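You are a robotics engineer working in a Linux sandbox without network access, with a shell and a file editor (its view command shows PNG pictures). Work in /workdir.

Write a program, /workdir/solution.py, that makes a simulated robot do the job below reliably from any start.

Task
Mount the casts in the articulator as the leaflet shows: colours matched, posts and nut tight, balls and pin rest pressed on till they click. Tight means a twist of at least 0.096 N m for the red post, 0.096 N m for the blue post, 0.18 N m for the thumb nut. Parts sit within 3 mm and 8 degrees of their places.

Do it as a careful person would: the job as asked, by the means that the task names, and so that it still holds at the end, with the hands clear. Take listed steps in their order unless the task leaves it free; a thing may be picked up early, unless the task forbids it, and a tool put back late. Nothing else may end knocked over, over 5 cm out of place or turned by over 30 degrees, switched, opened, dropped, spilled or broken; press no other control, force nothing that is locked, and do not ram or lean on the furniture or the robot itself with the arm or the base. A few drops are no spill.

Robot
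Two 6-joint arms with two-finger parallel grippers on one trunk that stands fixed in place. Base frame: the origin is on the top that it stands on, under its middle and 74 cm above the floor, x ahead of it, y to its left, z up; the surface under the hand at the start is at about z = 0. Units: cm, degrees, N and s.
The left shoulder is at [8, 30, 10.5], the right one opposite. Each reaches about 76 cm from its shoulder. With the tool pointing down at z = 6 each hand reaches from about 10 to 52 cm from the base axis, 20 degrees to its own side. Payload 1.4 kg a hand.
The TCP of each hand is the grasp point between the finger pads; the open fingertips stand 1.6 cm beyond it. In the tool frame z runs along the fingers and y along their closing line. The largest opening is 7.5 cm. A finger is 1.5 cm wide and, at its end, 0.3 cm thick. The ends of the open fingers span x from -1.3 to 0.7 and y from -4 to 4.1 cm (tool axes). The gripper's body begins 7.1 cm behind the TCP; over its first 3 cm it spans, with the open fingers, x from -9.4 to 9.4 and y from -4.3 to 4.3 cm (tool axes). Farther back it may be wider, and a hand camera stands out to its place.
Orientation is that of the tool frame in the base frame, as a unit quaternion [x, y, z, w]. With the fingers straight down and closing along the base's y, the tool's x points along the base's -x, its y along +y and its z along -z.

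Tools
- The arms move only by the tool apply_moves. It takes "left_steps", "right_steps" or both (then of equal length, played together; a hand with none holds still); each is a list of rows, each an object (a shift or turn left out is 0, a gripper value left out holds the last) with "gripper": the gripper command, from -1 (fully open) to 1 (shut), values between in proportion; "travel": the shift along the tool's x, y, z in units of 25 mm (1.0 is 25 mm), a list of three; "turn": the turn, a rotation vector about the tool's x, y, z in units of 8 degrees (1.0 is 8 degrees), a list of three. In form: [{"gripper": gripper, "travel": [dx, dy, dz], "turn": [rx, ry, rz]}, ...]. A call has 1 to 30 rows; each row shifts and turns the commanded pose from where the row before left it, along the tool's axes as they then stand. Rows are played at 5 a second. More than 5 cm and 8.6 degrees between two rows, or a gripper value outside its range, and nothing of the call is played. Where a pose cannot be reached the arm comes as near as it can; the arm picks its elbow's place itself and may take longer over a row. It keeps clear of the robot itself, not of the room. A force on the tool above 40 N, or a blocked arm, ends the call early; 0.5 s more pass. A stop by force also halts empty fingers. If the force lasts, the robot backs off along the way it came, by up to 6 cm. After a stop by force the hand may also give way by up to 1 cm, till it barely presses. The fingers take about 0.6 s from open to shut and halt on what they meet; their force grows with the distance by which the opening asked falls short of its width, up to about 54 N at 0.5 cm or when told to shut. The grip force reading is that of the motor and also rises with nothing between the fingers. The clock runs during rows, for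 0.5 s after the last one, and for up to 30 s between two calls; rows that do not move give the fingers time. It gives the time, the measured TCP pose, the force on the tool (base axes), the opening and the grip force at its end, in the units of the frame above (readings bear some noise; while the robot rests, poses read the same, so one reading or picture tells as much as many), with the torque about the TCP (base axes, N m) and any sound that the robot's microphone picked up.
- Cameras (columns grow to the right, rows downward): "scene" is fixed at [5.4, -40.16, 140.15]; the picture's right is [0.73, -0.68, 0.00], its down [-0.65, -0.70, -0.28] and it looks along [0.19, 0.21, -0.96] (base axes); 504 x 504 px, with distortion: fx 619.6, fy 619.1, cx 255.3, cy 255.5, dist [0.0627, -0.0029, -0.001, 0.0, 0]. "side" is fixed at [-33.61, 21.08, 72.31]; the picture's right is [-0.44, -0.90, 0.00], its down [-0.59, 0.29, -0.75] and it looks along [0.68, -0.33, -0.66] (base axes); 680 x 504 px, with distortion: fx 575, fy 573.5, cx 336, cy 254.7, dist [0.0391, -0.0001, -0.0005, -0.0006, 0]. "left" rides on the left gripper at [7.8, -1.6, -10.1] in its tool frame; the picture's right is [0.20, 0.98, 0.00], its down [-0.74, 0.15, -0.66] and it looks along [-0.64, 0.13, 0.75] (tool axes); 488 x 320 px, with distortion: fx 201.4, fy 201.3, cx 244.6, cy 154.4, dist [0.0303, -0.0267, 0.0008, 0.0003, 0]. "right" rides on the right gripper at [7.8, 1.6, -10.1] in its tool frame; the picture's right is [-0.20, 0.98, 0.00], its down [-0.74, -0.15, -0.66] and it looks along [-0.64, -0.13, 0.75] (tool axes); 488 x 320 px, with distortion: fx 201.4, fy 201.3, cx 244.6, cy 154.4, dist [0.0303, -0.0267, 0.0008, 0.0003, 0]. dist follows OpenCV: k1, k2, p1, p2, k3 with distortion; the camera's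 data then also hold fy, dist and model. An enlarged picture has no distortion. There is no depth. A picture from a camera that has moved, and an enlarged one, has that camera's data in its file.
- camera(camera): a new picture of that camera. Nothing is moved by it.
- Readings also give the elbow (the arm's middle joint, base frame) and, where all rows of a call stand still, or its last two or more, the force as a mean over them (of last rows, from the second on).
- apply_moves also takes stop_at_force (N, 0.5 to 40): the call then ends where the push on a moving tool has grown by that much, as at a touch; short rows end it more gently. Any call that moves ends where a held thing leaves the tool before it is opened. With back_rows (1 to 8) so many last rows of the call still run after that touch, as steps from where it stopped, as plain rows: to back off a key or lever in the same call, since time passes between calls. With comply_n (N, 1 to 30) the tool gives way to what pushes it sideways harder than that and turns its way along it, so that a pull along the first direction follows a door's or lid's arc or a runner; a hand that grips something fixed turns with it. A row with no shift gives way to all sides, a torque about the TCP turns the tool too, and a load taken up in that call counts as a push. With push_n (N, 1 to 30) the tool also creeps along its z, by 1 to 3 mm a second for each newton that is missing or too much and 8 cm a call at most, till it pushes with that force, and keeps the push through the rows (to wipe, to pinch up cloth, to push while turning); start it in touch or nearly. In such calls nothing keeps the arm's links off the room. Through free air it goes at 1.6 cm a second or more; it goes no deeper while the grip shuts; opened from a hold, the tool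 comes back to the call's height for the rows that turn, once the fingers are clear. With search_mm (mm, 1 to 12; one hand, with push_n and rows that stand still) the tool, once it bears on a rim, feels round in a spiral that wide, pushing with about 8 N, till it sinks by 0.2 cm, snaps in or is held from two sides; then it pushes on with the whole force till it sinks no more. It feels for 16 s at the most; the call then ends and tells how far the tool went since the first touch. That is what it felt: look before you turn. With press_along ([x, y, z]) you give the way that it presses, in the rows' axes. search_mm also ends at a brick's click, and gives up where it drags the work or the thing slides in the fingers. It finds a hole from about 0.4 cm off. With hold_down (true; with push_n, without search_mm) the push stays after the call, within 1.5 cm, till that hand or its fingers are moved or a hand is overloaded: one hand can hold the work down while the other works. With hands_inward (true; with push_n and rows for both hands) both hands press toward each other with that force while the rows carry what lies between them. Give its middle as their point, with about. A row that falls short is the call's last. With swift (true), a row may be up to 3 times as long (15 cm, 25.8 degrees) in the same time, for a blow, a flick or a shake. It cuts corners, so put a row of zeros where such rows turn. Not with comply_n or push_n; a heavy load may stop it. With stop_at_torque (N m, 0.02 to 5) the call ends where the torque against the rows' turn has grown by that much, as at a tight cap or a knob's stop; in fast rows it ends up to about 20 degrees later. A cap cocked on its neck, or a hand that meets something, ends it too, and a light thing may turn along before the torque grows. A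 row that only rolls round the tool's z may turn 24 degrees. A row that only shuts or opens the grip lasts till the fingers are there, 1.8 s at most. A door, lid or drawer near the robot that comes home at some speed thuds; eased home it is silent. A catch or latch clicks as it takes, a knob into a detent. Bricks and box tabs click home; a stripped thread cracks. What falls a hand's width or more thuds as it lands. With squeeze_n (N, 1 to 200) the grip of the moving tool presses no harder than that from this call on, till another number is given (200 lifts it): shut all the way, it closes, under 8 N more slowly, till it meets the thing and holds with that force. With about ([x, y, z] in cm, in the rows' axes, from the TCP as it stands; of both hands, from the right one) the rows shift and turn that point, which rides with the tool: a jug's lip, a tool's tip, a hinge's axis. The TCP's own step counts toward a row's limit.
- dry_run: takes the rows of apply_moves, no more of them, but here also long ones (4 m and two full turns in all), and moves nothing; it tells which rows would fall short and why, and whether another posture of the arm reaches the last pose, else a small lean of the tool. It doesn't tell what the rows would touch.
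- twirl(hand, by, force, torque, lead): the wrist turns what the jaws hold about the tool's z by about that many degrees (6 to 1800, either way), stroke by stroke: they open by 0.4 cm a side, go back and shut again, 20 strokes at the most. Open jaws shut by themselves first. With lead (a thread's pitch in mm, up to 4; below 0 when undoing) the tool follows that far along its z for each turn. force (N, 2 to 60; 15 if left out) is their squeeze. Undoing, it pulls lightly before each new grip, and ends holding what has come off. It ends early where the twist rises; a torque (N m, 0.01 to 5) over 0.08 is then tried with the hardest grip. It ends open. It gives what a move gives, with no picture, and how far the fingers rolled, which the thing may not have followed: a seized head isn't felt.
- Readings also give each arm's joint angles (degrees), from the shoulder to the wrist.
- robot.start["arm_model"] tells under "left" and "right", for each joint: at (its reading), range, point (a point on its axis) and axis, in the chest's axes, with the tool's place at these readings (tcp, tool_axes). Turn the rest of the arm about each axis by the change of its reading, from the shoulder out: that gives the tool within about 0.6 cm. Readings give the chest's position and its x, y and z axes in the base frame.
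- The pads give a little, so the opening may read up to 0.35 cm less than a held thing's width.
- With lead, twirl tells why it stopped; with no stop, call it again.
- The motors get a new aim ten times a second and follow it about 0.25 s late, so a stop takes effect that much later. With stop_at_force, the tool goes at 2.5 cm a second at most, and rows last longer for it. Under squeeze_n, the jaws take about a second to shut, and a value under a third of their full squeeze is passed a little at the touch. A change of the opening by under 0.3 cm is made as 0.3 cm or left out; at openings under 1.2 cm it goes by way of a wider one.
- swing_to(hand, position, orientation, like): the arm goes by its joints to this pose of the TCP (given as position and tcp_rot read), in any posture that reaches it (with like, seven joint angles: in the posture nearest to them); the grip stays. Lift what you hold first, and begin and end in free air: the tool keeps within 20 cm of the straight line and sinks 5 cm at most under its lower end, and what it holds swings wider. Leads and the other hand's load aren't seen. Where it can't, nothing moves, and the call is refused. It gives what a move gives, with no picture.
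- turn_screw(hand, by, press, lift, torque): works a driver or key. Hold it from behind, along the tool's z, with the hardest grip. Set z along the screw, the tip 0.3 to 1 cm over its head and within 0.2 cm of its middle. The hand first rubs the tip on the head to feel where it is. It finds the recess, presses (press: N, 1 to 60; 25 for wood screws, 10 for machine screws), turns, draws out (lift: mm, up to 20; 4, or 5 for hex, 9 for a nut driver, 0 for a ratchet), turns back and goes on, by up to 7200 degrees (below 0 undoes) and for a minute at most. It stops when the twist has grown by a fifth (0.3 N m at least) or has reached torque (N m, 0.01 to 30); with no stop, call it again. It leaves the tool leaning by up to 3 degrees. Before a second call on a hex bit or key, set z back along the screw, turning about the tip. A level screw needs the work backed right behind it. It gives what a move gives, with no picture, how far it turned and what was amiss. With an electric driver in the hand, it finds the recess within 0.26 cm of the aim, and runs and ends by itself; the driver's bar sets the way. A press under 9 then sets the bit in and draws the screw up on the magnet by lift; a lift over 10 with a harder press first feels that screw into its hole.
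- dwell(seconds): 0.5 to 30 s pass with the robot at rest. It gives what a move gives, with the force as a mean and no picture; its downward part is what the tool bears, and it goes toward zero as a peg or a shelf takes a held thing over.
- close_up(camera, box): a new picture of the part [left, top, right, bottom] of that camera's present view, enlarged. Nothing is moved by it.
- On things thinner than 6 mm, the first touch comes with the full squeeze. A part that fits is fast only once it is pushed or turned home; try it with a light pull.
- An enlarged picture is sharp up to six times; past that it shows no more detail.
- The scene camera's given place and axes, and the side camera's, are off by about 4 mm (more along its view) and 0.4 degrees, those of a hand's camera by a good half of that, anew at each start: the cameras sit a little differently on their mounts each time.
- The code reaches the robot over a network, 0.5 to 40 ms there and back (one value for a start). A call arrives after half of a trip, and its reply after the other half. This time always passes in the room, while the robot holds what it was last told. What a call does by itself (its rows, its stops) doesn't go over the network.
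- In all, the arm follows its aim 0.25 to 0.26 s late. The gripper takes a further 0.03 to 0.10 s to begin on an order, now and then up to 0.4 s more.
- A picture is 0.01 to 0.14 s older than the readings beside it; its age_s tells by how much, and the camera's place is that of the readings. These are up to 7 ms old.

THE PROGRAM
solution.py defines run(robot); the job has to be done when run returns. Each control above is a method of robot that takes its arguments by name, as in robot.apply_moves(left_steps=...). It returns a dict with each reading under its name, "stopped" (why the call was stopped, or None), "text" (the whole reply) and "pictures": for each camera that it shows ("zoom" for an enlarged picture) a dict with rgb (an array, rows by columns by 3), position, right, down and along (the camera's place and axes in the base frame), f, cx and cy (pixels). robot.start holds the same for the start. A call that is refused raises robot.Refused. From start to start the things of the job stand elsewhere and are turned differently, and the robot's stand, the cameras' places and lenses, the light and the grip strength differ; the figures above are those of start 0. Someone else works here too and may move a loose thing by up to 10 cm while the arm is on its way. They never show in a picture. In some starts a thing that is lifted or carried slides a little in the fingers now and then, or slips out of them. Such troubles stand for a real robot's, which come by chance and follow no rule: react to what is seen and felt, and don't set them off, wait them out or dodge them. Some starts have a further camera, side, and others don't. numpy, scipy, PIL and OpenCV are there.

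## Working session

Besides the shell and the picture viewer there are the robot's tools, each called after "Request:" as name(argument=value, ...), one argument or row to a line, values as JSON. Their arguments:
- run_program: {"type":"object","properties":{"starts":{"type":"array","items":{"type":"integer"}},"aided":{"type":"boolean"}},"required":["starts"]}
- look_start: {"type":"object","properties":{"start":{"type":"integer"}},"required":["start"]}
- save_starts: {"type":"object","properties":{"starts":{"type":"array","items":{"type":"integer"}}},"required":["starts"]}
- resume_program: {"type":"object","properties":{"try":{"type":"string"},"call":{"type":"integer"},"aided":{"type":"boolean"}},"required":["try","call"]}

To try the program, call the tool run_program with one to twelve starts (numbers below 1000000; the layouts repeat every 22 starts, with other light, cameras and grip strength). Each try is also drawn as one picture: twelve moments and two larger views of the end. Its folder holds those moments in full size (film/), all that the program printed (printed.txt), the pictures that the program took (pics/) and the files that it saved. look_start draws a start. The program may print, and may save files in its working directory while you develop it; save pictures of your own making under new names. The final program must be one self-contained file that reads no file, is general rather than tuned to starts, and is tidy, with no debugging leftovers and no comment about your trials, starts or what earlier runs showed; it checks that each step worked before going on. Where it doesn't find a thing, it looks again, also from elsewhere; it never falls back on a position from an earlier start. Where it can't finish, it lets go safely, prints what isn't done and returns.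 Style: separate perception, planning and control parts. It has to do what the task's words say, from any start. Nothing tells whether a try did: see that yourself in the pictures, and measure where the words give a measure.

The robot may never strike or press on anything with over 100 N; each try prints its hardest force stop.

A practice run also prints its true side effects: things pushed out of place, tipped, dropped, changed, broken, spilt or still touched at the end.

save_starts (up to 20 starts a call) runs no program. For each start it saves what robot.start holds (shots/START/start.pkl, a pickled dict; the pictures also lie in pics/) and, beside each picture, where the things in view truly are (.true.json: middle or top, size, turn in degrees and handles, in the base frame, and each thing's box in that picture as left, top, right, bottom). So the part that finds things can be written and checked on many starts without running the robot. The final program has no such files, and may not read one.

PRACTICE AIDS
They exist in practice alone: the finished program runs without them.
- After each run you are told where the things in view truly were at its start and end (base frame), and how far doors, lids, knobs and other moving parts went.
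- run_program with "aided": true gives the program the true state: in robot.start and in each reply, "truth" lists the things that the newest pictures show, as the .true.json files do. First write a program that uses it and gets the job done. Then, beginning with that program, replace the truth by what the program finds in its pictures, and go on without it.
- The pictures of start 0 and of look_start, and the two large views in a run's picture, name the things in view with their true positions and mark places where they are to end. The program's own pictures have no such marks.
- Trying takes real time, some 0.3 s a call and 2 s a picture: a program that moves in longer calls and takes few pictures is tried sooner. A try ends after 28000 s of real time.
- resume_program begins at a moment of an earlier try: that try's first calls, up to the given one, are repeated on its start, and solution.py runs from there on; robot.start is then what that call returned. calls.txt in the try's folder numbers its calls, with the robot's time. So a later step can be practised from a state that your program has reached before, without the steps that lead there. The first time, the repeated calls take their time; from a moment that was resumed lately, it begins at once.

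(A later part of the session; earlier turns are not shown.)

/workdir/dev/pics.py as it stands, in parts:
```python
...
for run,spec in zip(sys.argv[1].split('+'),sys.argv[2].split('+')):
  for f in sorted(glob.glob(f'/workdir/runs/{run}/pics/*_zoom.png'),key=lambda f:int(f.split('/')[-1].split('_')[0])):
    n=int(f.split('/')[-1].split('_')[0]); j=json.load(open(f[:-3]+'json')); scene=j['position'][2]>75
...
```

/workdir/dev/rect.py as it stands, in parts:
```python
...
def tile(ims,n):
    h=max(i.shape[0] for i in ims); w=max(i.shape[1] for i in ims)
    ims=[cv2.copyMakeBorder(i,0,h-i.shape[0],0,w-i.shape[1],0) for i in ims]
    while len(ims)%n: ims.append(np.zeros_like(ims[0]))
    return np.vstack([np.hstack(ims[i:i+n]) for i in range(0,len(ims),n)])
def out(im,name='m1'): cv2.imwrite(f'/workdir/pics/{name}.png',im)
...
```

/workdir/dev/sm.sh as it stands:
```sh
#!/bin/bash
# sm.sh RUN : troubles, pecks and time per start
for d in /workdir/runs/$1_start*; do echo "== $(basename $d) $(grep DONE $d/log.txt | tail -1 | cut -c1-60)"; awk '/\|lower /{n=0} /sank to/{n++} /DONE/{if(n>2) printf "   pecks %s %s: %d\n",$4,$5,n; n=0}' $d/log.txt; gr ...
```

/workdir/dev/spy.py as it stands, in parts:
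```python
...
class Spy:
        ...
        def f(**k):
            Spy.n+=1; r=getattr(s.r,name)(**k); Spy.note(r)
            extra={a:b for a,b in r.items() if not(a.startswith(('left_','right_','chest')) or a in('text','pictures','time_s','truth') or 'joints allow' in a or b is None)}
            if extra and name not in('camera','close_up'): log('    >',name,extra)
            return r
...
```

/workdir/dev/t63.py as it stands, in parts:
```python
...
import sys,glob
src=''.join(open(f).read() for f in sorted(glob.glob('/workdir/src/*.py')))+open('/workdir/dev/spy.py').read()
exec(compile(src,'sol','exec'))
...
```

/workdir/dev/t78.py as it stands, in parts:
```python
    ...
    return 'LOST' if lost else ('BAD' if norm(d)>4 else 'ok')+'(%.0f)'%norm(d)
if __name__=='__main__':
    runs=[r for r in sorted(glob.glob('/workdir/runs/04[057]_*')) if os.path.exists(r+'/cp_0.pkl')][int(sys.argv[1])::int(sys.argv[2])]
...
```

Request:
run_program(
  starts=[184,187,189,200,204,205,212,213,214,215,217,219],
  aided=true,
)

```text
start 184: the program ran to its end; ended at 1401 s after 996 calls; force stops 0; side effects: none; picture: runs/048_start184/film.png
truly, at the start (base frame, cm): articulator base middle [34.6, 8.6, 1.4], turned 111.0 degrees; cross beam middle [47.2, 25.7, 0.5], turned -136.0 degrees; green mounting plate middle [24.9, 32.0, 0.8], turned 95.0 degrees; lower cast middle [12.5, 14.1, 1.9], turned 1.0 degrees; wax bite middle [9.9, -14.6, 0.5], turned 59.0 degrees; upper cast middle [18.5, -3.7, 2.2], turned -142.0 degrees; orange mounting plate middle [21.9, -12.0, 1.5], turned -29.0 degrees; upper arm middle [57.9, 19.1, 0.8], turned -44.0 degrees; incisal pin middle [41.3, 29.5, 7.0], turned -132.0 degrees; red post middle [48.3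, 37.0, 5.2], turned -132.0 degrees; red hinge ball middle [11.8, 1.2, 0.9], turned -7.0 degrees; blue post middle [44.7, 33.2, 5.2], turned -132.0 degrees; blue hinge ball middle [42.1, 48.5, 0.9], turned -123.0 degrees; pin rest middle [66.9, 34.3, 0.6], turned -71.0 degrees; thumb nut middle [26.8, -29.3, 0.8], turned 141.0 degrees; parts board middle [44.7, 33.2, 2.1], turned -132.0 degrees
truly, at the end (base frame, cm): articulator base middle [34.6, 8.7, 1.4], turned 111.0 degrees; cross beam middle [28.6, 6.4, 8.8], turned 111.0 degrees; green mounting plate middle [34.0, 8.4, 2.3], turned 110.0 degrees; lower cast middle [34.0, 8.4, 4.4], turned 109.0 degrees; wax bite middle [33.6, 8.2, 6.3], turned 110.0 degrees; upper cast middle [34.0, 8.4, 8.6], turned 111.0 degrees; orange mounting plate middle [34.0, 8.4, 11.7], turned 112.0 degrees; upper arm middle [34.4, 8.5, 11.6], turned 110.0 degrees; incisal pin middle [40.5, 10.7, 8.5], turned -179.0 degrees; red post middle [30.6, 1.2, 5.9], turned 165.0 degrees; red hinge ball middle [30.6, 1.2, 10.6], turned -77.0 degrees; blue post middle [26.6, 11.5, 5.9], turned 62.0 degrees; blue hinge ball middle [26.6, 11.5, 10.6], turned 90.0 degrees; pin rest middle [40.4, 10.9, 2.1], turned -101.0 degrees; thumb nut middle [34.0, 8.4, 12.8], turned -156.0 degrees; putty base tub middle [21.9, -44.5, 3.8], turned -125.0 degrees

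start 187: the program ran to its end; ended at 1204 s after 879 calls; force stops 0; side effects: none; picture: runs/048_start187/film.png
truly, at the start (base frame, cm): articulator base middle [35.7, 14.1, 1.4], turned 76.0 degrees; cross beam middle [48.6, 31.0, 0.5], turned -123.0 degrees; green mounting plate middle [19.3, 21.0, 0.8], turned 49.0 degrees; lower cast middle [15.7, -13.5, 1.9], turned -128.0 degrees; wax bite middle [26.6, -8.5, 0.5], turned 39.0 degrees; upper cast middle [13.4, -1.9, 2.2], turned 45.0 degrees; orange mounting plate middle [14.7, 9.6, 1.5], turned 119.0 degrees; upper arm middle [55.9, 22.7, 0.8], turned -45.0 degrees; incisal pin middle [36.9, 37.5, 7.0], turned -144.0 degrees; red post middle [45.2, 43.5, 5.2], turned -144.0 degrees; red hinge ball middle [32.2, -25.0, 0.9], turned 155.0 degrees; blue post middle [41.0, 40.4, 5.2], turned -144.0 degrees; blue hinge ball middle [57.0, 47.3, 0.9], turned -122.0 degrees; pin rest middle [34.3, 54.0, 0.6], turned -141.0 degrees; thumb nut middle [11.8, -21.8, 0.8], turned -19.0 degrees; parts board middle [41.0, 40.4, 2.1], turned -144.0 degrees
truly, at the end (base frame, cm): articulator base middle [35.7, 14.2, 1.4], turned 76.0 degrees; cross beam middle [29.4, 15.8, 8.8], turned -105.0 degrees; green mounting plate middle [35.0, 14.3, 2.3], turned 74.0 degrees; lower cast middle [35.0, 14.3, 4.4], turned 74.0 degrees; wax bite middle [34.6, 14.4, 6.3], turned 76.0 degrees; upper cast middle [35.0, 14.3, 8.6], turned 77.0 degrees; orange mounting plate middle [35.0, 14.4, 11.7], turned 77.0 degrees; upper arm middle [35.4, 14.2, 11.6], turned 75.0 degrees; incisal pin middle [41.6, 12.5, 8.5], turned 158.0 degrees; red post middle [28.0, 10.5, 5.9], turned 156.0 degrees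; red hinge ball middle [28.0, 10.5, 10.6], turned -61.0 degrees; blue post middle [30.8, 21.1, 5.9], turned 81.0 degrees; blue hinge ball middle [30.8, 21.1, 10.6], turned 90.0 degrees; pin rest middle [41.6, 12.7, 2.1], turned 128.0 degrees; thumb nut middle [35.0, 14.4, 12.8], turned -18.0 degrees; putty base tub middle [21.9, -37.5, 3.8], turned -125.0 degrees

start 189: the program ran to its end; ended at 1366 s after 1167 calls; force stops 0; side effects: none; picture: runs/048_start189/film.png
truly, at the start (base frame, cm): articulator base middle [37.9, 17.5, 1.4], turned -93.0 degrees; cross beam middle [29.1, 41.2, 0.5], turned -70.0 degrees; green mounting plate middle [20.7, 25.1, 0.8], turned 165.0 degrees; lower cast middle [8.2, 11.2, 1.9], turned 87.0 degrees; wax bite middle [36.2, -24.5, 0.5], turned -169.0 degrees; upper cast middle [20.3, 14.5, 2.2], turned 128.0 degrees; orange mounting plate middle [29.7, -5.7, 1.5], turned -91.0 degrees; upper arm middle [46.2, 42.9, 0.8], turned -55.0 degrees; incisal pin middle [21.1, 32.8, 7.0], turned -86.0 degrees; red post middle [20.5, 43.0, 5.2], turned -86.0 degrees; red hinge ball middle [45.2, -13.4, 0.9], turned 17.0 degrees; blue post middle [20.9, 37.8, 5.2], turned -86.0 degrees; blue hinge ball middle [37.8, 58.4, 0.9], turned -95.0 degrees; pin rest middle [24.3, 57.6, 0.6], turned -166.0 degrees; thumb nut middle [14.5, -2.0, 0.8], turned -46.0 degrees; parts board middle [20.9, 37.8, 2.1], turned -86.0 degrees
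truly, at the end (base frame, cm): articulator base middle [37.9, 17.6, 1.4], turned -94.0 degrees; cross beam middle [44.3, 17.1, 8.8], turned -94.0 degrees; green mounting plate middle [38.5, 17.5, 2.3], turned -96.0 degrees; lower cast middle [38.5, 17.5, 4.4], turned -97.0 degrees; wax bite middle [39.0, 17.5, 6.3], turned -96.0 degrees; upper cast middle [38.5, 17.5, 8.6], turned -93.0 degrees; orange mounting plate middle [38.5, 17.5, 11.7], turned -93.0 degrees; upper arm middle [38.1, 17.6, 11.6], turned -95.0 degrees; incisal pin middle [31.7, 18.1, 8.5], turned -71.0 degrees; red post middle [44.7, 22.6, 5.9], turned 106.0 degrees; red hinge ball middle [44.7, 22.6, 10.6], turned 105.0 degrees; blue post middle [43.9, 11.6, 5.9], turned 108.0 degrees; blue hinge ball middle [43.9, 11.6, 10.6], turned -135.0 degrees; pin rest middle [31.7, 18.0, 2.1], turned 118.0 degrees; thumb nut middle [38.5, 17.5, 12.8], turned -37.0 degrees; parts board middle [20.8, 37.8, 2.1], turned -87.0 degrees

start 200: the simulator could not run this start; take another

start 204: the program ran to its end; ended at 1231 s after 879 calls; force stops 0; side effects: none; picture: runs/048_start204/film.png
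truly, at the start (base frame, cm): articulator base middle [34.2, 21.6, 1.4], turned -139.0 degrees; cross beam middle [47.7, 32.8, 0.5], turned -128.0 degrees; green mounting plate middle [23.6, 34.1, 0.8], turned 101.0 degrees; lower cast middle [15.2, 15.4, 1.9], turned -138.0 degrees; wax bite middle [12.0, -13.6, 0.5], turned -119.0 degrees; upper cast middle [24.0, 12.3, 2.2], turned 69.0 degrees; orange mounting plate middle [23.7, -8.2, 1.5], turned 23.0 degrees; upper arm middle [61.2, 46.0, 0.8], turned -60.0 degrees; incisal pin middle [39.9, 34.3, 7.0], turned -135.0 degrees; red post middle [47.2, 41.5, 5.2], turned -135.0 degrees; red hinge ball middle [37.7, 7.1, 0.9], turned -96.0 degrees; blue post middle [43.5, 37.8, 5.2], turned -135.0 degrees; blue hinge ball middle [47.7, 18.0, 0.9], turned 66.0 degrees; pin rest middle [28.9, 45.7, 0.6], turned -169.0 degrees; thumb nut middle [12.2, -2.7, 0.8], turned -90.0 degrees; putty base tub middle [21.9, -37.5, 3.8], turned -125.0 degrees
truly, at the end (base frame, cm): articulator base middle [34.1, 21.6, 1.4], turned -139.0 degrees; cross beam middle [38.4, 16.7, 8.8], turned 41.0 degrees; green mounting plate middle [34.6, 21.1, 2.3], turned -141.0 degrees; lower cast middle [34.6, 21.1, 4.4], turned -142.0 degrees; wax bite middle [34.9, 20.9, 6.3], turned -141.0 degrees; upper cast middle [34.6, 21.2, 8.6], turned -139.0 degrees; orange mounting plate middle [34.6, 21.2, 11.7], turned -139.0 degrees; upper arm middle [34.3, 21.4, 11.6], turned -140.0 degrees; incisal pin middle [30.2, 26.3, 8.5], turned -149.0 degrees; red post middle [42.5, 20.3, 5.9], turned -165.0 degrees; red hinge ball middle [42.5, 20.3, 10.6], turned -164.0 degrees; blue post middle [34.2, 13.1, 5.9], turned 75.0 degrees;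 blue hinge ball middle [34.2, 13.1, 10.6], turned -152.0 degrees; pin rest middle [30.1, 26.3, 2.1], turned 147.0 degrees; thumb nut middle [34.6, 21.2, 12.8], turned -90.0 degrees; putty base tub middle [21.9, -37.5, 3.8], turned -125.0 degrees

start 205: the program ran to its end; ended at 1019 s after 819 calls; force stops 0; side effects: none; picture: runs/048_start205/film.png
truly, at the start (base frame, cm): articulator base middle [31.0, -11.0, 1.4], turned 39.0 degrees; cross beam middle [18.4, 6.2, 0.5], turned -32.0 degrees; green mounting plate middle [25.5, -32.3, 0.8], turned 122.0 degrees; lower cast middle [47.1, -35.7, 1.9], turned -58.0 degrees; wax bite middle [64.7, -36.6, 0.5], turned -109.0 degrees; upper cast middle [46.9, -14.7, 2.2], turned -121.0 degrees; orange mounting plate middle [40.7, -22.2, 1.5], turned -95.0 degrees; upper arm middle [26.8, 13.5, 0.8], turned 45.0 degrees; incisal pin middle [13.9, 0.7, 7.0], turned -44.0 degrees; red post middle [6.6, 7.8, 5.2], turned -44.0 degrees; red hinge ball middle [53.4, -18.4, 0.9], turned -156.0 degrees; blue post middle [10.3, 4.2, 5.2], turned -44.0 degrees; blue hinge ball middle [35.0, 4.5, 0.9], turned -11.0 degrees; pin rest middle [19.7, 26.6, 0.6], turned 57.0 degrees; thumb nut middle [60.4, -21.8, 0.8], turned 27.0 degrees; wax box middle [26.2, 43.1, 2.0], turned -50.0 degrees
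truly, at the end (base frame, cm): articulator base middle [30.9, -11.0, 1.4], turned 39.0 degrees; cross beam middle [26.8, -6.0, 8.8], turned 39.0 degrees; green mounting plate middle [30.4, -10.5, 2.3], turned 39.0 degrees; lower cast middle [30.4, -10.5, 4.4], turned 39.0 degrees; wax bite middle [30.1, -10.1, 6.3], turned 39.0 degrees; upper cast middle [30.3, -10.4, 8.6], turned 39.0 degrees; orange mounting plate middle [30.3, -10.4, 11.6], turned 39.0 degrees; upper arm middle [30.6, -10.8, 11.7], turned 39.0 degrees; incisal pin middle [14.0, 0.5, 7.0], turned -48.0 degrees; red post middle [22.5, -9.5, 5.9], turned -59.0 degrees; red hinge ball middle [22.5, -9.5, 10.6], turned -165.0 degrees; blue post middle [31.0, -2.5, 5.9], turned 32.0 degrees; blue hinge ball middle [31.0, -2.5, 10.6], turned 60.0 degrees; pin rest middle [34.8, -15.7, 2.1], turned 26.0 degrees; thumb nut middle [60.4, -21.8, 0.8], turned 27.0 degrees; wax box middle [26.2, 43.1, 2.0], turned -50.0 degrees
Stopped: the incisal pin lies otherwise than was thought. Not done: incisal pin, thumb nut.

start 212: the program ran to its end; ended at 1213 s after 906 calls; force stops 0; side effects: none; picture: runs/048_start212/film.png
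truly, at the start (base frame, cm): articulator base middle [29.4, 17.4, 1.4], turned -141.0 degrees; cross beam middle [50.1, 25.9, 0.5], turned -129.0 degrees; green mounting plate middle [11.9, 11.5, 0.8], turned 90.0 degrees; lower cast middle [10.1, -9.0, 1.9], turned 133.0 degrees; wax bite middle [23.2, -21.0, 0.5], turned -22.0 degrees; upper cast middle [34.5, -6.6, 2.2], turned -131.0 degrees; orange mounting plate middle [24.6, 1.3, 1.5], turned -49.0 degrees; upper arm middle [55.9, 15.6, 0.8], turned -45.0 degrees; incisal pin middle [41.4, 27.4, 7.0], turned -120.0 degrees; red post middle [46.6, 36.3, 5.2], turned -120.0 degrees; red hinge ball middle [15.9, -5.7, 0.9], turned 105.0 degrees; blue post middle [44.0, 31.8, 5.2], turned -120.0 degrees; blue hinge ball middle [43.3, 41.6, 0.9], turned -110.0 degrees; pin rest middle [63.0, 29.4, 0.6], turned -107.0 degrees; thumb nut middle [37.2, 0.8, 0.8], turned -120.0 degrees; parts board middle [44.0, 31.8, 2.1], turned -120.0 degrees
truly, at the end (base frame, cm): articulator base middle [29.4, 17.4, 1.4], turned -141.0 degrees; cross beam middle [33.5, 12.4, 8.8], turned 39.0 degrees; green mounting plate middle [29.8, 16.9, 2.3], turned -142.0 degrees; lower cast middle [29.8, 16.9, 4.4], turned -142.0 degrees; wax bite middle [30.1, 16.5, 6.3], turned -140.0 degrees; upper cast middle [29.8, 16.9, 8.6], turned -139.0 degrees; orange mounting plate middle [29.8, 16.9, 11.7], turned -139.0 degrees; upper arm middle [29.6, 17.2, 11.6], turned -141.0 degrees; incisal pin middle [25.5, 22.2, 8.5], turned -133.0 degrees; red post middle [37.7, 15.8, 5.9], turned -150.0 degrees; red hinge ball middle [37.7, 15.8, 10.6], turned -106.0 degrees; blue post middle [29.2, 8.9, 5.9], turned -45.0 degrees; blue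 hinge ball middle [29.2, 8.9, 10.6], turned -163.0 degrees; pin rest middle [25.5, 22.2, 2.1], turned -63.0 degrees; thumb nut middle [29.8, 16.9, 12.8], turned -153.0 degrees; putty base tub middle [21.9, -44.5, 3.8], turned -125.0 degrees

start 213: the program ran to its end; ended at 1360 s after 1086 calls; force stops 0; side effects: none; picture: runs/048_start213/film.png
truly, at the start (base frame, cm): articulator base middle [36.2, 14.3, 1.4], turned 122.0 degrees; cross beam middle [55.4, 29.2, 0.5], turned -151.0 degrees; green mounting plate middle [17.7, 21.9, 0.8], turned -94.0 degrees; lower cast middle [26.3, 33.0, 1.9], turned -31.0 degrees; wax bite middle [15.9, 8.1, 0.5], turned -48.0 degrees; upper cast middle [26.8, 1.5, 2.2], turned -123.0 degrees; orange mounting plate middle [4.8, 8.4, 1.5], turned -139.0 degrees; upper arm middle [73.5, 34.6, 0.8], turned 53.0 degrees; incisal pin middle [44.1, 37.1, 7.0], turned -109.0 degrees; red post middle [47.5, 46.7, 5.2], turned -109.0 degrees; red hinge ball middle [24.3, -7.5, 0.9], turned 178.0 degrees; blue post middle [45.8, 41.8, 5.2], turned -109.0 degrees; blue hinge ball middle [62.7, 41.5, 0.9], turned -35.0 degrees; pin rest middle [63.6, 18.1, 0.6], turned 104.0 degrees; thumb nut middle [23.7, -22.5, 0.8], turned -60.0 degrees; putty base tub middle [21.9, -37.5, 3.8], turned -125.0 degrees
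truly, at the end (base frame, cm): articulator base middle [36.2, 14.3, 1.4], turned 122.0 degrees; cross beam middle [30.7, 10.9, 8.8], turned 122.0 degrees; green mounting plate middle [35.6, 13.9, 2.3], turned 121.0 degrees; lower cast middle [35.6, 13.9, 4.4], turned 119.0 degrees; wax bite middle [35.2, 13.7, 6.3], turned 121.0 degrees; upper cast middle [35.6, 14.0, 8.6], turned 122.0 degrees; orange mounting plate middle [35.6, 14.0, 11.7], turned 122.0 degrees; upper arm middle [36.0, 14.1, 11.6], turned 121.0 degrees; incisal pin middle [41.5, 17.5, 8.5], turned -138.0 degrees; red post middle [33.6, 6.2, 5.9], turned 176.0 degrees; red hinge ball middle [33.6, 6.2, 10.6], turned 150.0 degrees; blue post middle [27.8, 15.5, 5.9], turned -154.0 degrees; blue hinge ball middle [27.8, 15.5, 10.6], turned 90.0 degrees; pin rest middle [41.4, 17.6, 2.1], turned 148.0 degrees; thumb nut middle [35.6, 14.0, 12.8], turned -22.0 degrees; putty base tub middle [21.9, -37.5, 3.8], turned -125.0 degrees

start 214: the program ran to its end; ended at 1146 s after 871 calls; force stops 0; side effects: none; picture: runs/048_start214/film.png
truly, at the start (base frame, cm): articulator base middle [19.6, -3.1, 1.4], turned 102.0 degrees; cross beam middle [31.6, 15.5, 0.5], turned -85.0 degrees; green mounting plate middle [21.0, -18.6, 0.8], turned 132.0 degrees; lower cast middle [20.6, -29.6, 1.9], turned -117.0 degrees; wax bite middle [29.7, -41.5, 0.5], turned 132.0 degrees; upper cast middle [40.8, -10.6, 2.2], turned -45.0 degrees; orange mounting plate middle [41.9, -21.2, 1.5], turned 17.0 degrees; upper arm middle [44.2, 20.0, 0.8], turned -110.0 degrees; incisal pin middle [23.9, 11.1, 7.0], turned -99.0 degrees; red post middle [25.6, 21.3, 5.2], turned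 -99.0 degrees; red hinge ball middle [33.8, -31.8, 0.9], turned 81.0 degrees; blue post middle [24.8, 16.1, 5.2], turned -99.0 degrees; blue hinge ball middle [39.2, 6.5, 0.9], turned -116.0 degrees; pin rest middle [36.3, 42.5, 0.6], turned -133.0 degrees; thumb nut middle [40.2, -44.1, 0.8], turned -70.0 degrees; parts board middle [24.8, 16.1, 2.1], turned -99.0 degrees
truly, at the end (base frame, cm): articulator base middle [19.6, -3.1, 1.4], turned 102.0 degrees; cross beam middle [13.3, -4.5, 8.8], turned -78.0 degrees; green mounting plate middle [18.9, -3.3, 2.3], turned 100.0 degrees; lower cast middle [18.9, -3.3, 4.4], turned 100.0 degrees; wax bite middle [18.5, -3.4, 6.3], turned 99.0 degrees; upper cast middle [18.9, -3.3, 8.6], turned 100.0 degrees; orange mounting plate middle [18.9, -3.3, 11.7], turned 100.0 degrees; upper arm middle [19.3, -3.2, 11.6], turned 101.0 degrees; incisal pin middle [25.6, -2.0, 8.5], turned -113.0 degrees; red post middle [14.4, -9.8, 5.9], turned -85.0 degrees; red hinge ball middle [14.4, -9.8, 10.6], turned -72.0 degrees; blue post middle [12.1, 0.9, 5.9], turned 170.0 degrees; blue hinge ball middle [12.1, 0.9, 10.6], turned -17.0 degrees; pin rest middle [25.6, -1.9, 2.1], turned -87.0 degrees; thumb nut middle [18.9, -3.3, 12.8], turned -59.0 degrees; parts board middle [24.8, 16.0, 2.1], turned -99.0 degrees

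start 215: the program ran to its end; ended at 1147 s after 866 calls; force stops 0; side effects: none; picture: runs/048_start215/film.png
truly, at the start (base frame, cm): articulator base middle [32.6, 17.6, 1.4], turned -78.0 degrees; cross beam middle [31.6, 41.1, 0.5], turned -87.0 degrees; green mounting plate middle [22.3, 1.1, 0.8], turned 71.0 degrees; lower cast middle [10.6, -0.8, 1.9], turned -104.0 degrees; wax bite middle [23.8, -26.9, 0.5], turned -133.0 degrees; upper cast middle [44.1, -28.5, 2.2], turned -70.0 degrees; orange mounting plate middle [37.8, 1.2, 1.5], turned -92.0 degrees; upper arm middle [43.9, 40.7, 0.8], turned -6.0 degrees; incisal pin middle [23.0, 32.1, 7.0], turned -104.0 degrees; red post middle [25.5, 42.0, 5.2], turned -104.0 degrees; red hinge ball middle [32.1, -6.9, 0.9], turned 163.0 degrees; blue post middle [24.3, 37.0, 5.2], turned -104.0 degrees; blue hinge ball middle [44.1, 55.3, 0.9], turned 127.0 degrees; pin rest middle [18.3, 25.5, 0.6], turned 111.0 degrees; thumb nut middle [16.7, 10.4, 0.8], turned -158.0 degrees; parts board middle [24.3, 37.0, 2.1], turned -104.0 degrees
truly, at the end (base frame, cm): articulator base middle [32.6, 17.6, 1.4], turned -78.0 degrees; cross beam middle [38.9, 18.9, 8.8], turned 102.0 degrees; green mounting plate middle [33.2, 17.7, 2.3], turned -80.0 degrees; lower cast middle [33.2, 17.7, 4.4], turned -80.0 degrees; wax bite middle [33.7, 17.8, 6.3], turned -78.0 degrees; upper cast middle [33.2, 17.6, 8.6], turned -76.0 degrees; orange mounting plate middle [33.2, 17.7, 11.7], turned -75.0 degrees; upper arm middle [32.8, 17.7, 11.6], turned -79.0 degrees; incisal pin middle [26.4, 16.5, 8.5], turned 178.0 degrees; red post middle [37.7, 24.3, 5.9], turned 2.0 degrees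; red hinge ball middle [37.7, 24.3, 10.6], turned 107.0 degrees; blue post middle [40.0, 13.5, 5.9], turned 106.0 degrees; blue hinge ball middle [40.0, 13.5, 10.6], turned -135.0 degrees; pin rest middle [26.5, 16.3, 2.1], turned -174.0 degrees; thumb nut middle [33.2, 17.7, 12.8], turned -143.0 degrees; parts board middle [24.2, 37.0, 2.1], turned -105.0 degrees

start 217: the program ran to its end; ended at 422 s after 266 calls; force stops 0; side effects: none; picture: runs/048_start217/film.png
truly, at the start (base frame, cm): articulator base middle [16.0, 7.1, 1.4], turned -73.0 degrees; cross beam middle [33.3, 28.5, 0.5], turned -96.0 degrees; green mounting plate middle [31.8, -2.6, 0.8], turned 44.0 degrees; lower cast middle [39.3, 10.4, 1.9], turned -138.0 degrees; wax bite middle [48.8, -25.4, 0.5], turned -59.0 degrees; upper cast middle [36.3, -12.2, 2.2], turned 102.0 degrees; orange mounting plate middle [36.8, -35.4, 1.5], turned 160.0 degrees; upper arm middle [43.5, 25.6, 0.8], turned 0.0 degrees; incisal pin middle [23.5, 27.3, 7.0], turned -88.0 degrees; red post middle [23.3, 37.6, 5.2], turned -88.0 degrees; red hinge ball middle [17.5, -13.9, 0.9], turned -21.0 degrees; blue post middle [23.4, 32.4, 5.2], turned -88.0 degrees; blue hinge ball middle [45.9, 39.0, 0.9], turned 55.0 degrees; pin rest middle [44.9, 46.6, 0.6], turned 62.0 degrees; thumb nut middle [45.1, -3.9, 0.8], turned 40.0 degrees; parts board middle [23.4, 32.4, 2.1], turned -88.0 degrees
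truly, at the end (base frame, cm): articulator base middle [16.0, 7.1, 1.4], turned -73.0 degrees; cross beam middle [33.3, 28.5, 0.5], turned -96.0 degrees; green mounting plate middle [31.8, -2.6, 0.8], turned 44.0 degrees; lower cast middle [39.3, 10.4, 1.9], turned -138.0 degrees; wax bite middle [48.8, -25.4, 0.5], turned -59.0 degrees; upper cast middle [36.3, -12.2, 2.2], turned 102.0 degrees; orange mounting plate middle [36.8, -35.4, 1.5], turned 160.0 degrees; upper arm middle [43.5, 25.6, 0.8], turned 0.0 degrees; incisal pin middle [23.5, 27.3, 7.0], turned -88.0 degrees; red post middle [23.3, 37.6, 5.2], turned -88.0 degrees; red hinge ball middle [17.5, -13.9, 0.9], turned -21.0 degrees; blue post middle [23.4, 32.4, 5.2], turned -88.0 degrees; blue hinge ball middle [45.9, 39.0, 0.9], turned 55.0 degrees; pin rest middle [44.9, 46.6, 0.6], turned 62.0 degrees; thumb nut middle [45.1, -3.9, 0.8], turned 40.0 degrees; parts board middle [23.4, 32.4, 2.1], turned -88.0 degrees
Stopped: not found: wax bite. Not done: blue post, red post, beam, blue ball, red ball, green plate, pin rest, lower cast, wax bite, upper cast, orange plate, upper arm, incisal pin, thumb nut.

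start 219: the program ran to its end; ended at 1241 s after 1013 calls; force stops 0; side effects: none; picture: runs/048_start219/film.png
truly, at the start (base frame, cm): articulator base middle [36.8, 7.0, 1.4], turned 20.0 degrees; cross beam middle [45.4, 25.9, 0.5], turned -151.0 degrees; green mounting plate middle [21.7, 25.9, 0.8], turned -91.0 degrees; lower cast middle [15.9, 9.3, 1.9], turned 108.0 degrees; wax bite middle [17.3, -30.3, 0.5], turned -56.0 degrees; upper cast middle [19.0, -5.4, 2.2], turned -141.0 degrees; orange mounting plate middle [28.8, -11.1, 1.5], turned 113.0 degrees; upper arm middle [65.8, 22.2, 0.8], turned 44.0 degrees; incisal pin middle [34.7, 33.8, 7.0], turned -154.0 degrees; red post middle [43.9, 38.2, 5.2], turned -154.0 degrees; red hinge ball middle [12.6, -18.4, 0.9], turned -66.0 degrees; blue post middle [39.3, 35.9, 5.2], turned -154.0 degrees; blue hinge ball middle [61.8, 36.4, 0.9], turned -153.0 degrees; pin rest middle [67.9, 39.7, 0.6], turned 153.0 degrees; thumb nut middle [14.4, -12.8, 0.8], turned -3.0 degrees; parts board middle [39.3, 35.9, 2.1], turned -154.0 degrees
truly, at the end (base frame, cm): articulator base middle [36.8, 7.0, 1.4], turned 20.0 degrees; cross beam middle [34.5, 13.0, 8.8], turned -160.0 degrees; green mounting plate middle [36.5, 7.6, 2.3], turned 20.0 degrees; lower cast middle [36.5, 7.6, 4.4], turned 19.0 degrees; wax bite middle [36.4, 8.0, 6.3], turned 20.0 degrees; upper cast middle [36.5, 7.6, 8.6], turned 21.0 degrees; orange mounting plate middle [36.5, 7.7, 11.7], turned 21.0 degrees; upper arm middle [36.7, 7.2, 11.6], turned 20.0 degrees; incisal pin middle [38.9, 1.2, 8.5], turned 177.0 degrees; red post middle [29.4, 11.1, 5.9], turned -49.0 degrees; red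 hinge ball middle [29.4, 11.1, 10.6], turned -149.0 degrees; blue post middle [39.7, 14.9, 5.9], turned 116.0 degrees; blue hinge ball middle [39.7, 14.9, 10.6], turned 89.0 degrees; pin rest middle [38.9, 1.2, 2.1], turned 170.0 degrees; thumb nut middle [36.5, 7.7, 12.8], turned -4.0 degrees; putty base tub middle [21.9, -44.5, 3.8], turned -125.0 degrees
```

```bash
cd /workdir; cp -r src src_048; N=14 W=170 dev/sm.sh 048
```

```text
== 048_start184 [995 1398s] DONE thumb nut cpu 357 04:41
[752 1031s]    gone scene ['upper arm']
[752 1031s] ||||TROUBLE in reach_for : the upper arm is not where it was @ ['reach_for', 'go_over', 'look_round']
== 048_start187 [878 1202s] DONE thumb nut cpu 239 04:35
[699 866s] ||||TROUBLE in reach_for : the right arm came too near to the robot @ ['reach_for', 'go_over', 'go', 'travel', 'command', 'call']
== 048_start189 [1166 1364s] DONE thumb nut cpu 239 04:43
   pecks beam cpu: 3
   pecks thumb nut: 5
[716 827s] ||||TROUBLE in lower : the lower cast does not go on @ ['lower']
== 048_start204 [878 1225s] DONE thumb nut cpu 275 04:39
[305 497s] |||||TROUBLE in sight : the red ball lies otherwise than was thought @ ['sight']
== 048_start205 [712 875s] DONE upper arm cpu 147 04:22
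   pecks pin rest: 5
[246 425s] |||||TROUBLE in sight : the beam lies otherwise than was thought @ ['sight']
[725 893s] ||||TROUBLE in glide : a part slipped out of the right hand @ ['glide', 'command', 'call']
[739 914s] ||TROUBLE in attempt : no hand can bring the incisal pin to its place @ ['attempt', 'fetch']
[747 924s] ||||TROUBLE in sight : the incisal pin lies otherwise than was thought @ ['sight']
[755 934s] ||||TROUBLE in sight : the incisal pin lies otherwise than was thought @ ['sight']
[763 944s] ||||TROUBLE in sight : the incisal pin lies otherwise than was thought @ ['sight']
[772 954s] ||||TROUBLE in sight : the incisal pin lies otherwise than was thought @ ['sight']
[783 965s] ||TROUBLE in attempt : no hand can bring the incisal pin to its place @ ['attempt', 'fetch']
[794 979s] ||TROUBLE in attempt : no hand can bring the incisal pin to its place @ ['attempt', 'fetch']
[806 994s] ||TROUBLE in attempt : no hand can bring the incisal pin to its place @ ['attempt', 'fetch']
[815 1009s] ||||TROUBLE in sight : the incisal pin lies otherwise than was thought @ ['sight']
== 048_start212 [905 1207s] DONE thumb nut cpu 242 04:38
   pecks blue ball: 3
[421 586s]    gone left ['green plate']
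[421 586s] ||||TROUBLE in reach_for : the green plate is not where it was @ ['reach_for', 'go_over', 'look_round']
== 048_start213 [1085 1355s] DONE thumb nut cpu 266 04:41
[286 439s] |||||TROUBLE in sight : the blue ball is not where it was @ ['sight']
[623 749s] ||||TROUBLE in lower : the pin rest does not go on @ ['lower']
== 048_start214 [870 1141s] DONE thumb nut cpu 213 04:35
== 048_start215 [865 1145s] DONE thumb nut cpu 228 04:36
   pecks lower cast: 3
== 048_start217 
[263 411s] |||TROUBLE in look_down_on : no hand gets a view there @ ['look_down_on']
[265 418s] ||TROUBLE in find : not found: wax bite @ ['find']
== 048_start219 [1012 1238s] DONE thumb nut cpu 193 04:37
[556 672s] ||||TROUBLE in lower : the pin rest does not go on @ ['lower']
```

```bash
cd /workdir; grep -n "wax bite\|look down" runs/048_start217/log.txt | grep -v "search\|find" | cut -c1-220 | head -40
```

```text
4:[16 0s]       confirm scene wax bite MISSED off 0.4 score 0.63 ['best 0.66(array([0.54], dtype=float32), np.float64(0.543824398683177))']
32:[136 180s]       confirm scene wax bite MISSED off 0.4 score 0.67 ['best 0.70(array([0.57], dtype=float32), np.float64(0.5705149462963971))']
51:[179 278s]    look down on [40. 48.  0.] left
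53:[186 284s]    look down on [64. 32.  0.] left
64:[200 304s]    look down on [24. 32.  0.] right
66:[216 333s]    look down on [36. 52.  0.] left
69:[224 339s]    look down on [36.  8.  0.] left
74:[234 360s]    look down on [ 48. -24.   0.] right
75:[235 360s]       at truth wax bite shows 1.00 score 0.33 top None
79:[237 366s]    look down on [40. 40.  0.] left
80:[238 366s]       at truth wax bite shows 0.00 score 0.40 top None
85:[246 374s]    look down on [ 4. -4.  0.] right
86:[247 374s]       at truth wax bite shows 0.00 score 0.40 top None
90:[249 383s]    look down on [ 20. -52.   0.] right
91:[250 383s]       at truth wax bite shows 0.00 score 0.40 top None
93:[251 387s]    look down on [68. -8.  0.] right
94:[252 387s]       at truth wax bite shows 0.00 score 0.40 top None
97:[255 396s]    look down on [ 12. -28.   0.] left
98:[256 396s]       at truth wax bite shows 1.00 score 0.40 top None
100:[257 402s]    look down on [ 0. 60.  0.] left
101:[258 402s]       at truth wax bite shows 0.00 score 0.40 top None
103:[259 407s]    look down on [64. 28.  0.] left
104:[260 407s]       at truth wax bite shows 0.00 score 0.40 top None
106:[261 411s]    look down on [20. 16.  0.] left
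107:[262 411s]       at truth wax bite shows 0.00 score 0.66 top [  0.66  47.53 -24.44   2.  ]
108:[263 411s]       confirm left wax bite MISSED off 1.6 score 0.66 ['best 0.70(array([0.67], dtype=float32), np.float64(0.6653562173661257))', 'row 0.70 m0.00 l0', 'row 0.70 m0.00 l0', 'row 0.69 m0.00 l0', 'row 0.69 m0
111:[264 418s]    look down on [ 16. -40.   0.] left
112:[265 418s]       at truth wax bite shows 1.00 score 0.47 top None
```

```bash
cd /workdir; sed -n 1,76p runs/048_start217/log.txt | cut -c1-170 | grep -v "search"; python3 - <<'E'
import glob,json,cv2,numpy as np
fs=sorted(glob.glob('/workdir/runs/048_start217/pics/*_zoom.json'))
print(len(fs))
E
grep -n "^ *23[3-6]\b" runs/048_start217/calls.txt | cut -c1-200; head -5 runs/048_start217/calls.txt | cut -c1-200; ls runs/048_start217/looks | tail -3
```

```text
[0 0s] survey
[7 0s]       confirm scene board MISSED off 0.3 score 0.64 ['best 0.57(array([0.56, 0.3 , 0.49, 0.9 ], dtype=float32), np.float64(0.5600196821316571))']
[12 0s]       confirm scene lower cast MISSED off 2.1 score 0.63 ['best 0.67(array([0.62], dtype=float32), np.float64(0.6172536836109226))']
[16 0s]       confirm scene wax bite MISSED off 0.4 score 0.63 ['best 0.66(array([0.54], dtype=float32), np.float64(0.543824398683177))']
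[29 0s]       confirm scene red ball MISSED off 0.3 score 0.69 ['best 0.68(array([0.41, 0.77], dtype=float32), np.float64(0.5892495068093025))']
[33 0s]       confirm scene blue ball MISSED off 1.0 score 0.75 ['best 0.65(array([0.52, 0.58], dtype=float32), np.float64(0.5516599238617347))']
[35 43s]    swing left [ 0.  0. -0. -0. -0.  0.]
[37 46s]    swing left [-0.1 -0.2  0.3 -0.   0.  -0. ]
[38 46s]    swing right [0. 0. 0. 0. 0. 0.]
[40 49s]    swing right [-0.  -0.3  0.6 -0.4 -0.  -0.2]
[40 49s] |find [leaflet, wax box, upper arm, board, beam, lower cast, upper cast, wax bite, pin rest, red ball, blue ball]
[46 49s]       confirm scene board MISSED off 0.3 score 0.70 ['best 0.63(array([0.63, 0.41, 0.52, 0.91], dtype=float32), np.float64(0.615361300838407))']
[50 49s]       confirm scene lower cast MISSED off 1.2 score 0.77 ['best 0.79(array([0.77], dtype=float32), np.float64(0.767382021372517))', 'row 0.79 m0.29 l15', 'row 0.
[65 49s]       confirm scene blue ball MISSED off 1.3 score 0.75 ['best 0.65(array([0.52, 0.65], dtype=float32), np.float64(0.5839253954472952))']
[69 93s]    swing right [ 0.1  0.2 -0.   0.   0.2 -0.1]
[74 93s]       confirm scene board MISSED off 0.3 score 0.71 ['best 0.63(array([0.7 , 0.39, 0.51, 0.85], dtype=float32), np.float64(0.6129776279969928))']
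[78 93s]       confirm scene lower cast MISSED off 1.0 score 0.81 ['best 0.86(array([0.94], dtype=float32), np.float64(0.9373614966041512))', 'row 0.86 m0.34 l36', 'row 0
[94 93s]       confirm scene blue ball MISSED off 1.3 score 0.75 ['best 0.63(array([0.41, 0.63], dtype=float32), np.float64(0.5231147425469374))']
[97 137s]    swing left [ 0.2  0.1  0.1 -0.1  0.2 -0. ]
[103 139s]       confirm scene board MISSED off 0.3 score 0.73 ['best 0.63(array([0.7 , 0.38, 0.49, 0.85], dtype=float32), np.float64(0.6068978562366685))']
[107 139s]      surprise lower cast as scene sees it 26
[107 139s]      surprise lower cast as scene sees it 26
[107 139s]      surprise lower cast as scene sees it 26
[107 139s]      surprise lower cast as scene sees it 24
[107 139s]      surprise lower cast as scene sees it 22
[122 139s]       confirm scene blue ball MISSED off 1.3 score 0.74 ['best 0.65(array([0.51, 0.71], dtype=float32), np.float64(0.6116231049818452))']
[129 180s]       confirm scene board MISSED off 0.3 score 0.73 ['best 0.64(array([0.62, 0.44, 0.48, 0.89], dtype=float32), np.float64(0.6069278573142408))']
[136 180s]       confirm scene wax bite MISSED off 0.4 score 0.67 ['best 0.70(array([0.57], dtype=float32), np.float64(0.5705149462963971))']
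[148 180s]      surprise blue ball as scene sees it 24
[148 180s]      surprise blue ball as scene sees it 23
[148 180s]      surprise blue ball as scene sees it 20
[155 224s]       confirm scene board MISSED off 0.3 score 0.70 ['best 0.64(array([0.63, 0.38, 0.51, 0.9 ], dtype=float32), np.float64(0.6052111835164359))']
[168 260s]    swing right [0.1 0.1 0.1 0.  0.2 0.1]
[168 260s] |||calibrate left
[170 264s]    fingers seen m0.59 [ 7.88 -1.48 -9.95]
[171 264s]     look l base m0.51 l348 d1.16
[173 269s]    fingers seen m0.75 [ 7.89 -1.48 -9.97]
[174 269s]      surprise base as left sees it 26
[174 269s]      surprise base as left sees it 23
[174 269s]     look l base m0.82 l146 d0.69
[176 273s]    fingers seen m0.63 [ 7.93 -1.47 -9.95]
[177 273s]     look l base m0.80 l180 d0.15
[177 273s]    cal [ 0.85  0.15 -0.06] [ 0.1   0.01  0.13 -0.2   0.14  2.29 -0.4   2.07] mount [ 7.92 -1.47 -9.95]
[179 278s]    swing left [ 0.1 -0.1 -0.   0.  -0.1  0. ]
[179 278s]    look down on [40. 48.  0.] left
[186 284s]    look down on [64. 32.  0.] left
[189 289s] |||calibrate right
[191 293s]    swing right [-0.1  0.4 -0.4  0.2  0.  -0.1]
[192 293s]    fingers seen m0.72 [  7.9    1.73 -10.31]
[193 293s]     look r base m0.70 l318 d0.91
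[195 296s]    fingers seen m0.61 [  7.89   1.74 -10.31]
[196 296s]     look r base m0.74 l158 d0.07
[198 301s]    fingers seen m0.67 [  7.88   1.72 -10.33]
[199 301s]     look r base m0.78 l144 d0.16
[199 301s]    cal [-0.7  -0.02 -0.  ] [-0.05 -0.2   0.39 -0.06 -0.   -1.24  0.75  0.42] mount [  7.89   1.73 -10.32]
[200 304s]    look down on [24. 32.  0.] right
[216 333s]    look down on [36. 52.  0.] left
[224 339s]    swing left [-0.2 -0.1  0.2 -0.2 -0.1  0.1]
[224 339s]    look down on [36.  8.  0.] left
[227 339s]      surprise upper cast as left sees it 25
[227 339s]      surprise upper cast as left sees it 24
[227 339s]      surprise upper cast as left sees it 22
[234 360s]    look down on [ 48. -24.   0.] right
[235 360s]       at truth wax bite shows 1.00 score 0.33 top None
[235 360s]       at truth red ball shows 0.00 score 0.40 top [  0.48  50.42 -26.6    1.96]
216
233:233 358.5 s apply_moves
234:234 360.4 s apply_moves
235:235 360.5 s close_up
236:236 364.1 s apply_moves
1 0.1 s close_up
2 11.8 s close_up
3 14.5 s close_up
4 17.7 s close_up
5 18.2 s close_up
0196.png
0199.pkl
0199.png
```

```bash
cd /workdir; cat > dev/cp.py <<'E'
"""cp.py run call,call,... [cols] : the pictures taken at these calls -> pics/m1.png"""
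import sys,glob,cv2
sys.path.insert(0,'/workdir/dev')
from rect import tile,out
def files(run):
    fs=sorted(glob.glob(f'/workdir/runs/{run}/pics/*_zoom.png'),key=lambda f:int(f.split('/')[-1].split('_')[0]))
    return {int(f.split('/')[-1].split('_')[0]):f for f in fs}
def by_call(run):
    k=0; m={}
    for l in open(f'/workdir/runs/{run}/calls.txt'):
        p=l.split()
        if p[3] in('close_up','camera'): m[int(p[0])]=k; k+=1
    fs=list(files(run).values())
    return {c:fs[k] for c,k in m.items() if k<len(fs)}
if __name__=='__main__':
    m=by_call(sys.argv[1]); cols=int(sys.argv[3]) if len(sys.argv)>3 else 3; ims=[]
    for a in sys.argv[2].split(','):
      lo,hi=map(int,(a.split('-')*2)[:2])
      for c in range(lo,hi+1):
        if c in m:
            im=cv2.imread(m[c]); w=1560//cols; im=cv2.resize(im,(w,int(im.shape[0]*w/im.shape[1])),interpolation=cv2.INTER_AREA); cv2.putText(im,str(c),(4,16),0,.55,(255,0,255),2); ims.append(im)
    out(tile(ims[:20],cols))
E
python3 dev/cp.py 048_start217 1,16,136,235,46,50 3
```

```text
(no output)
```

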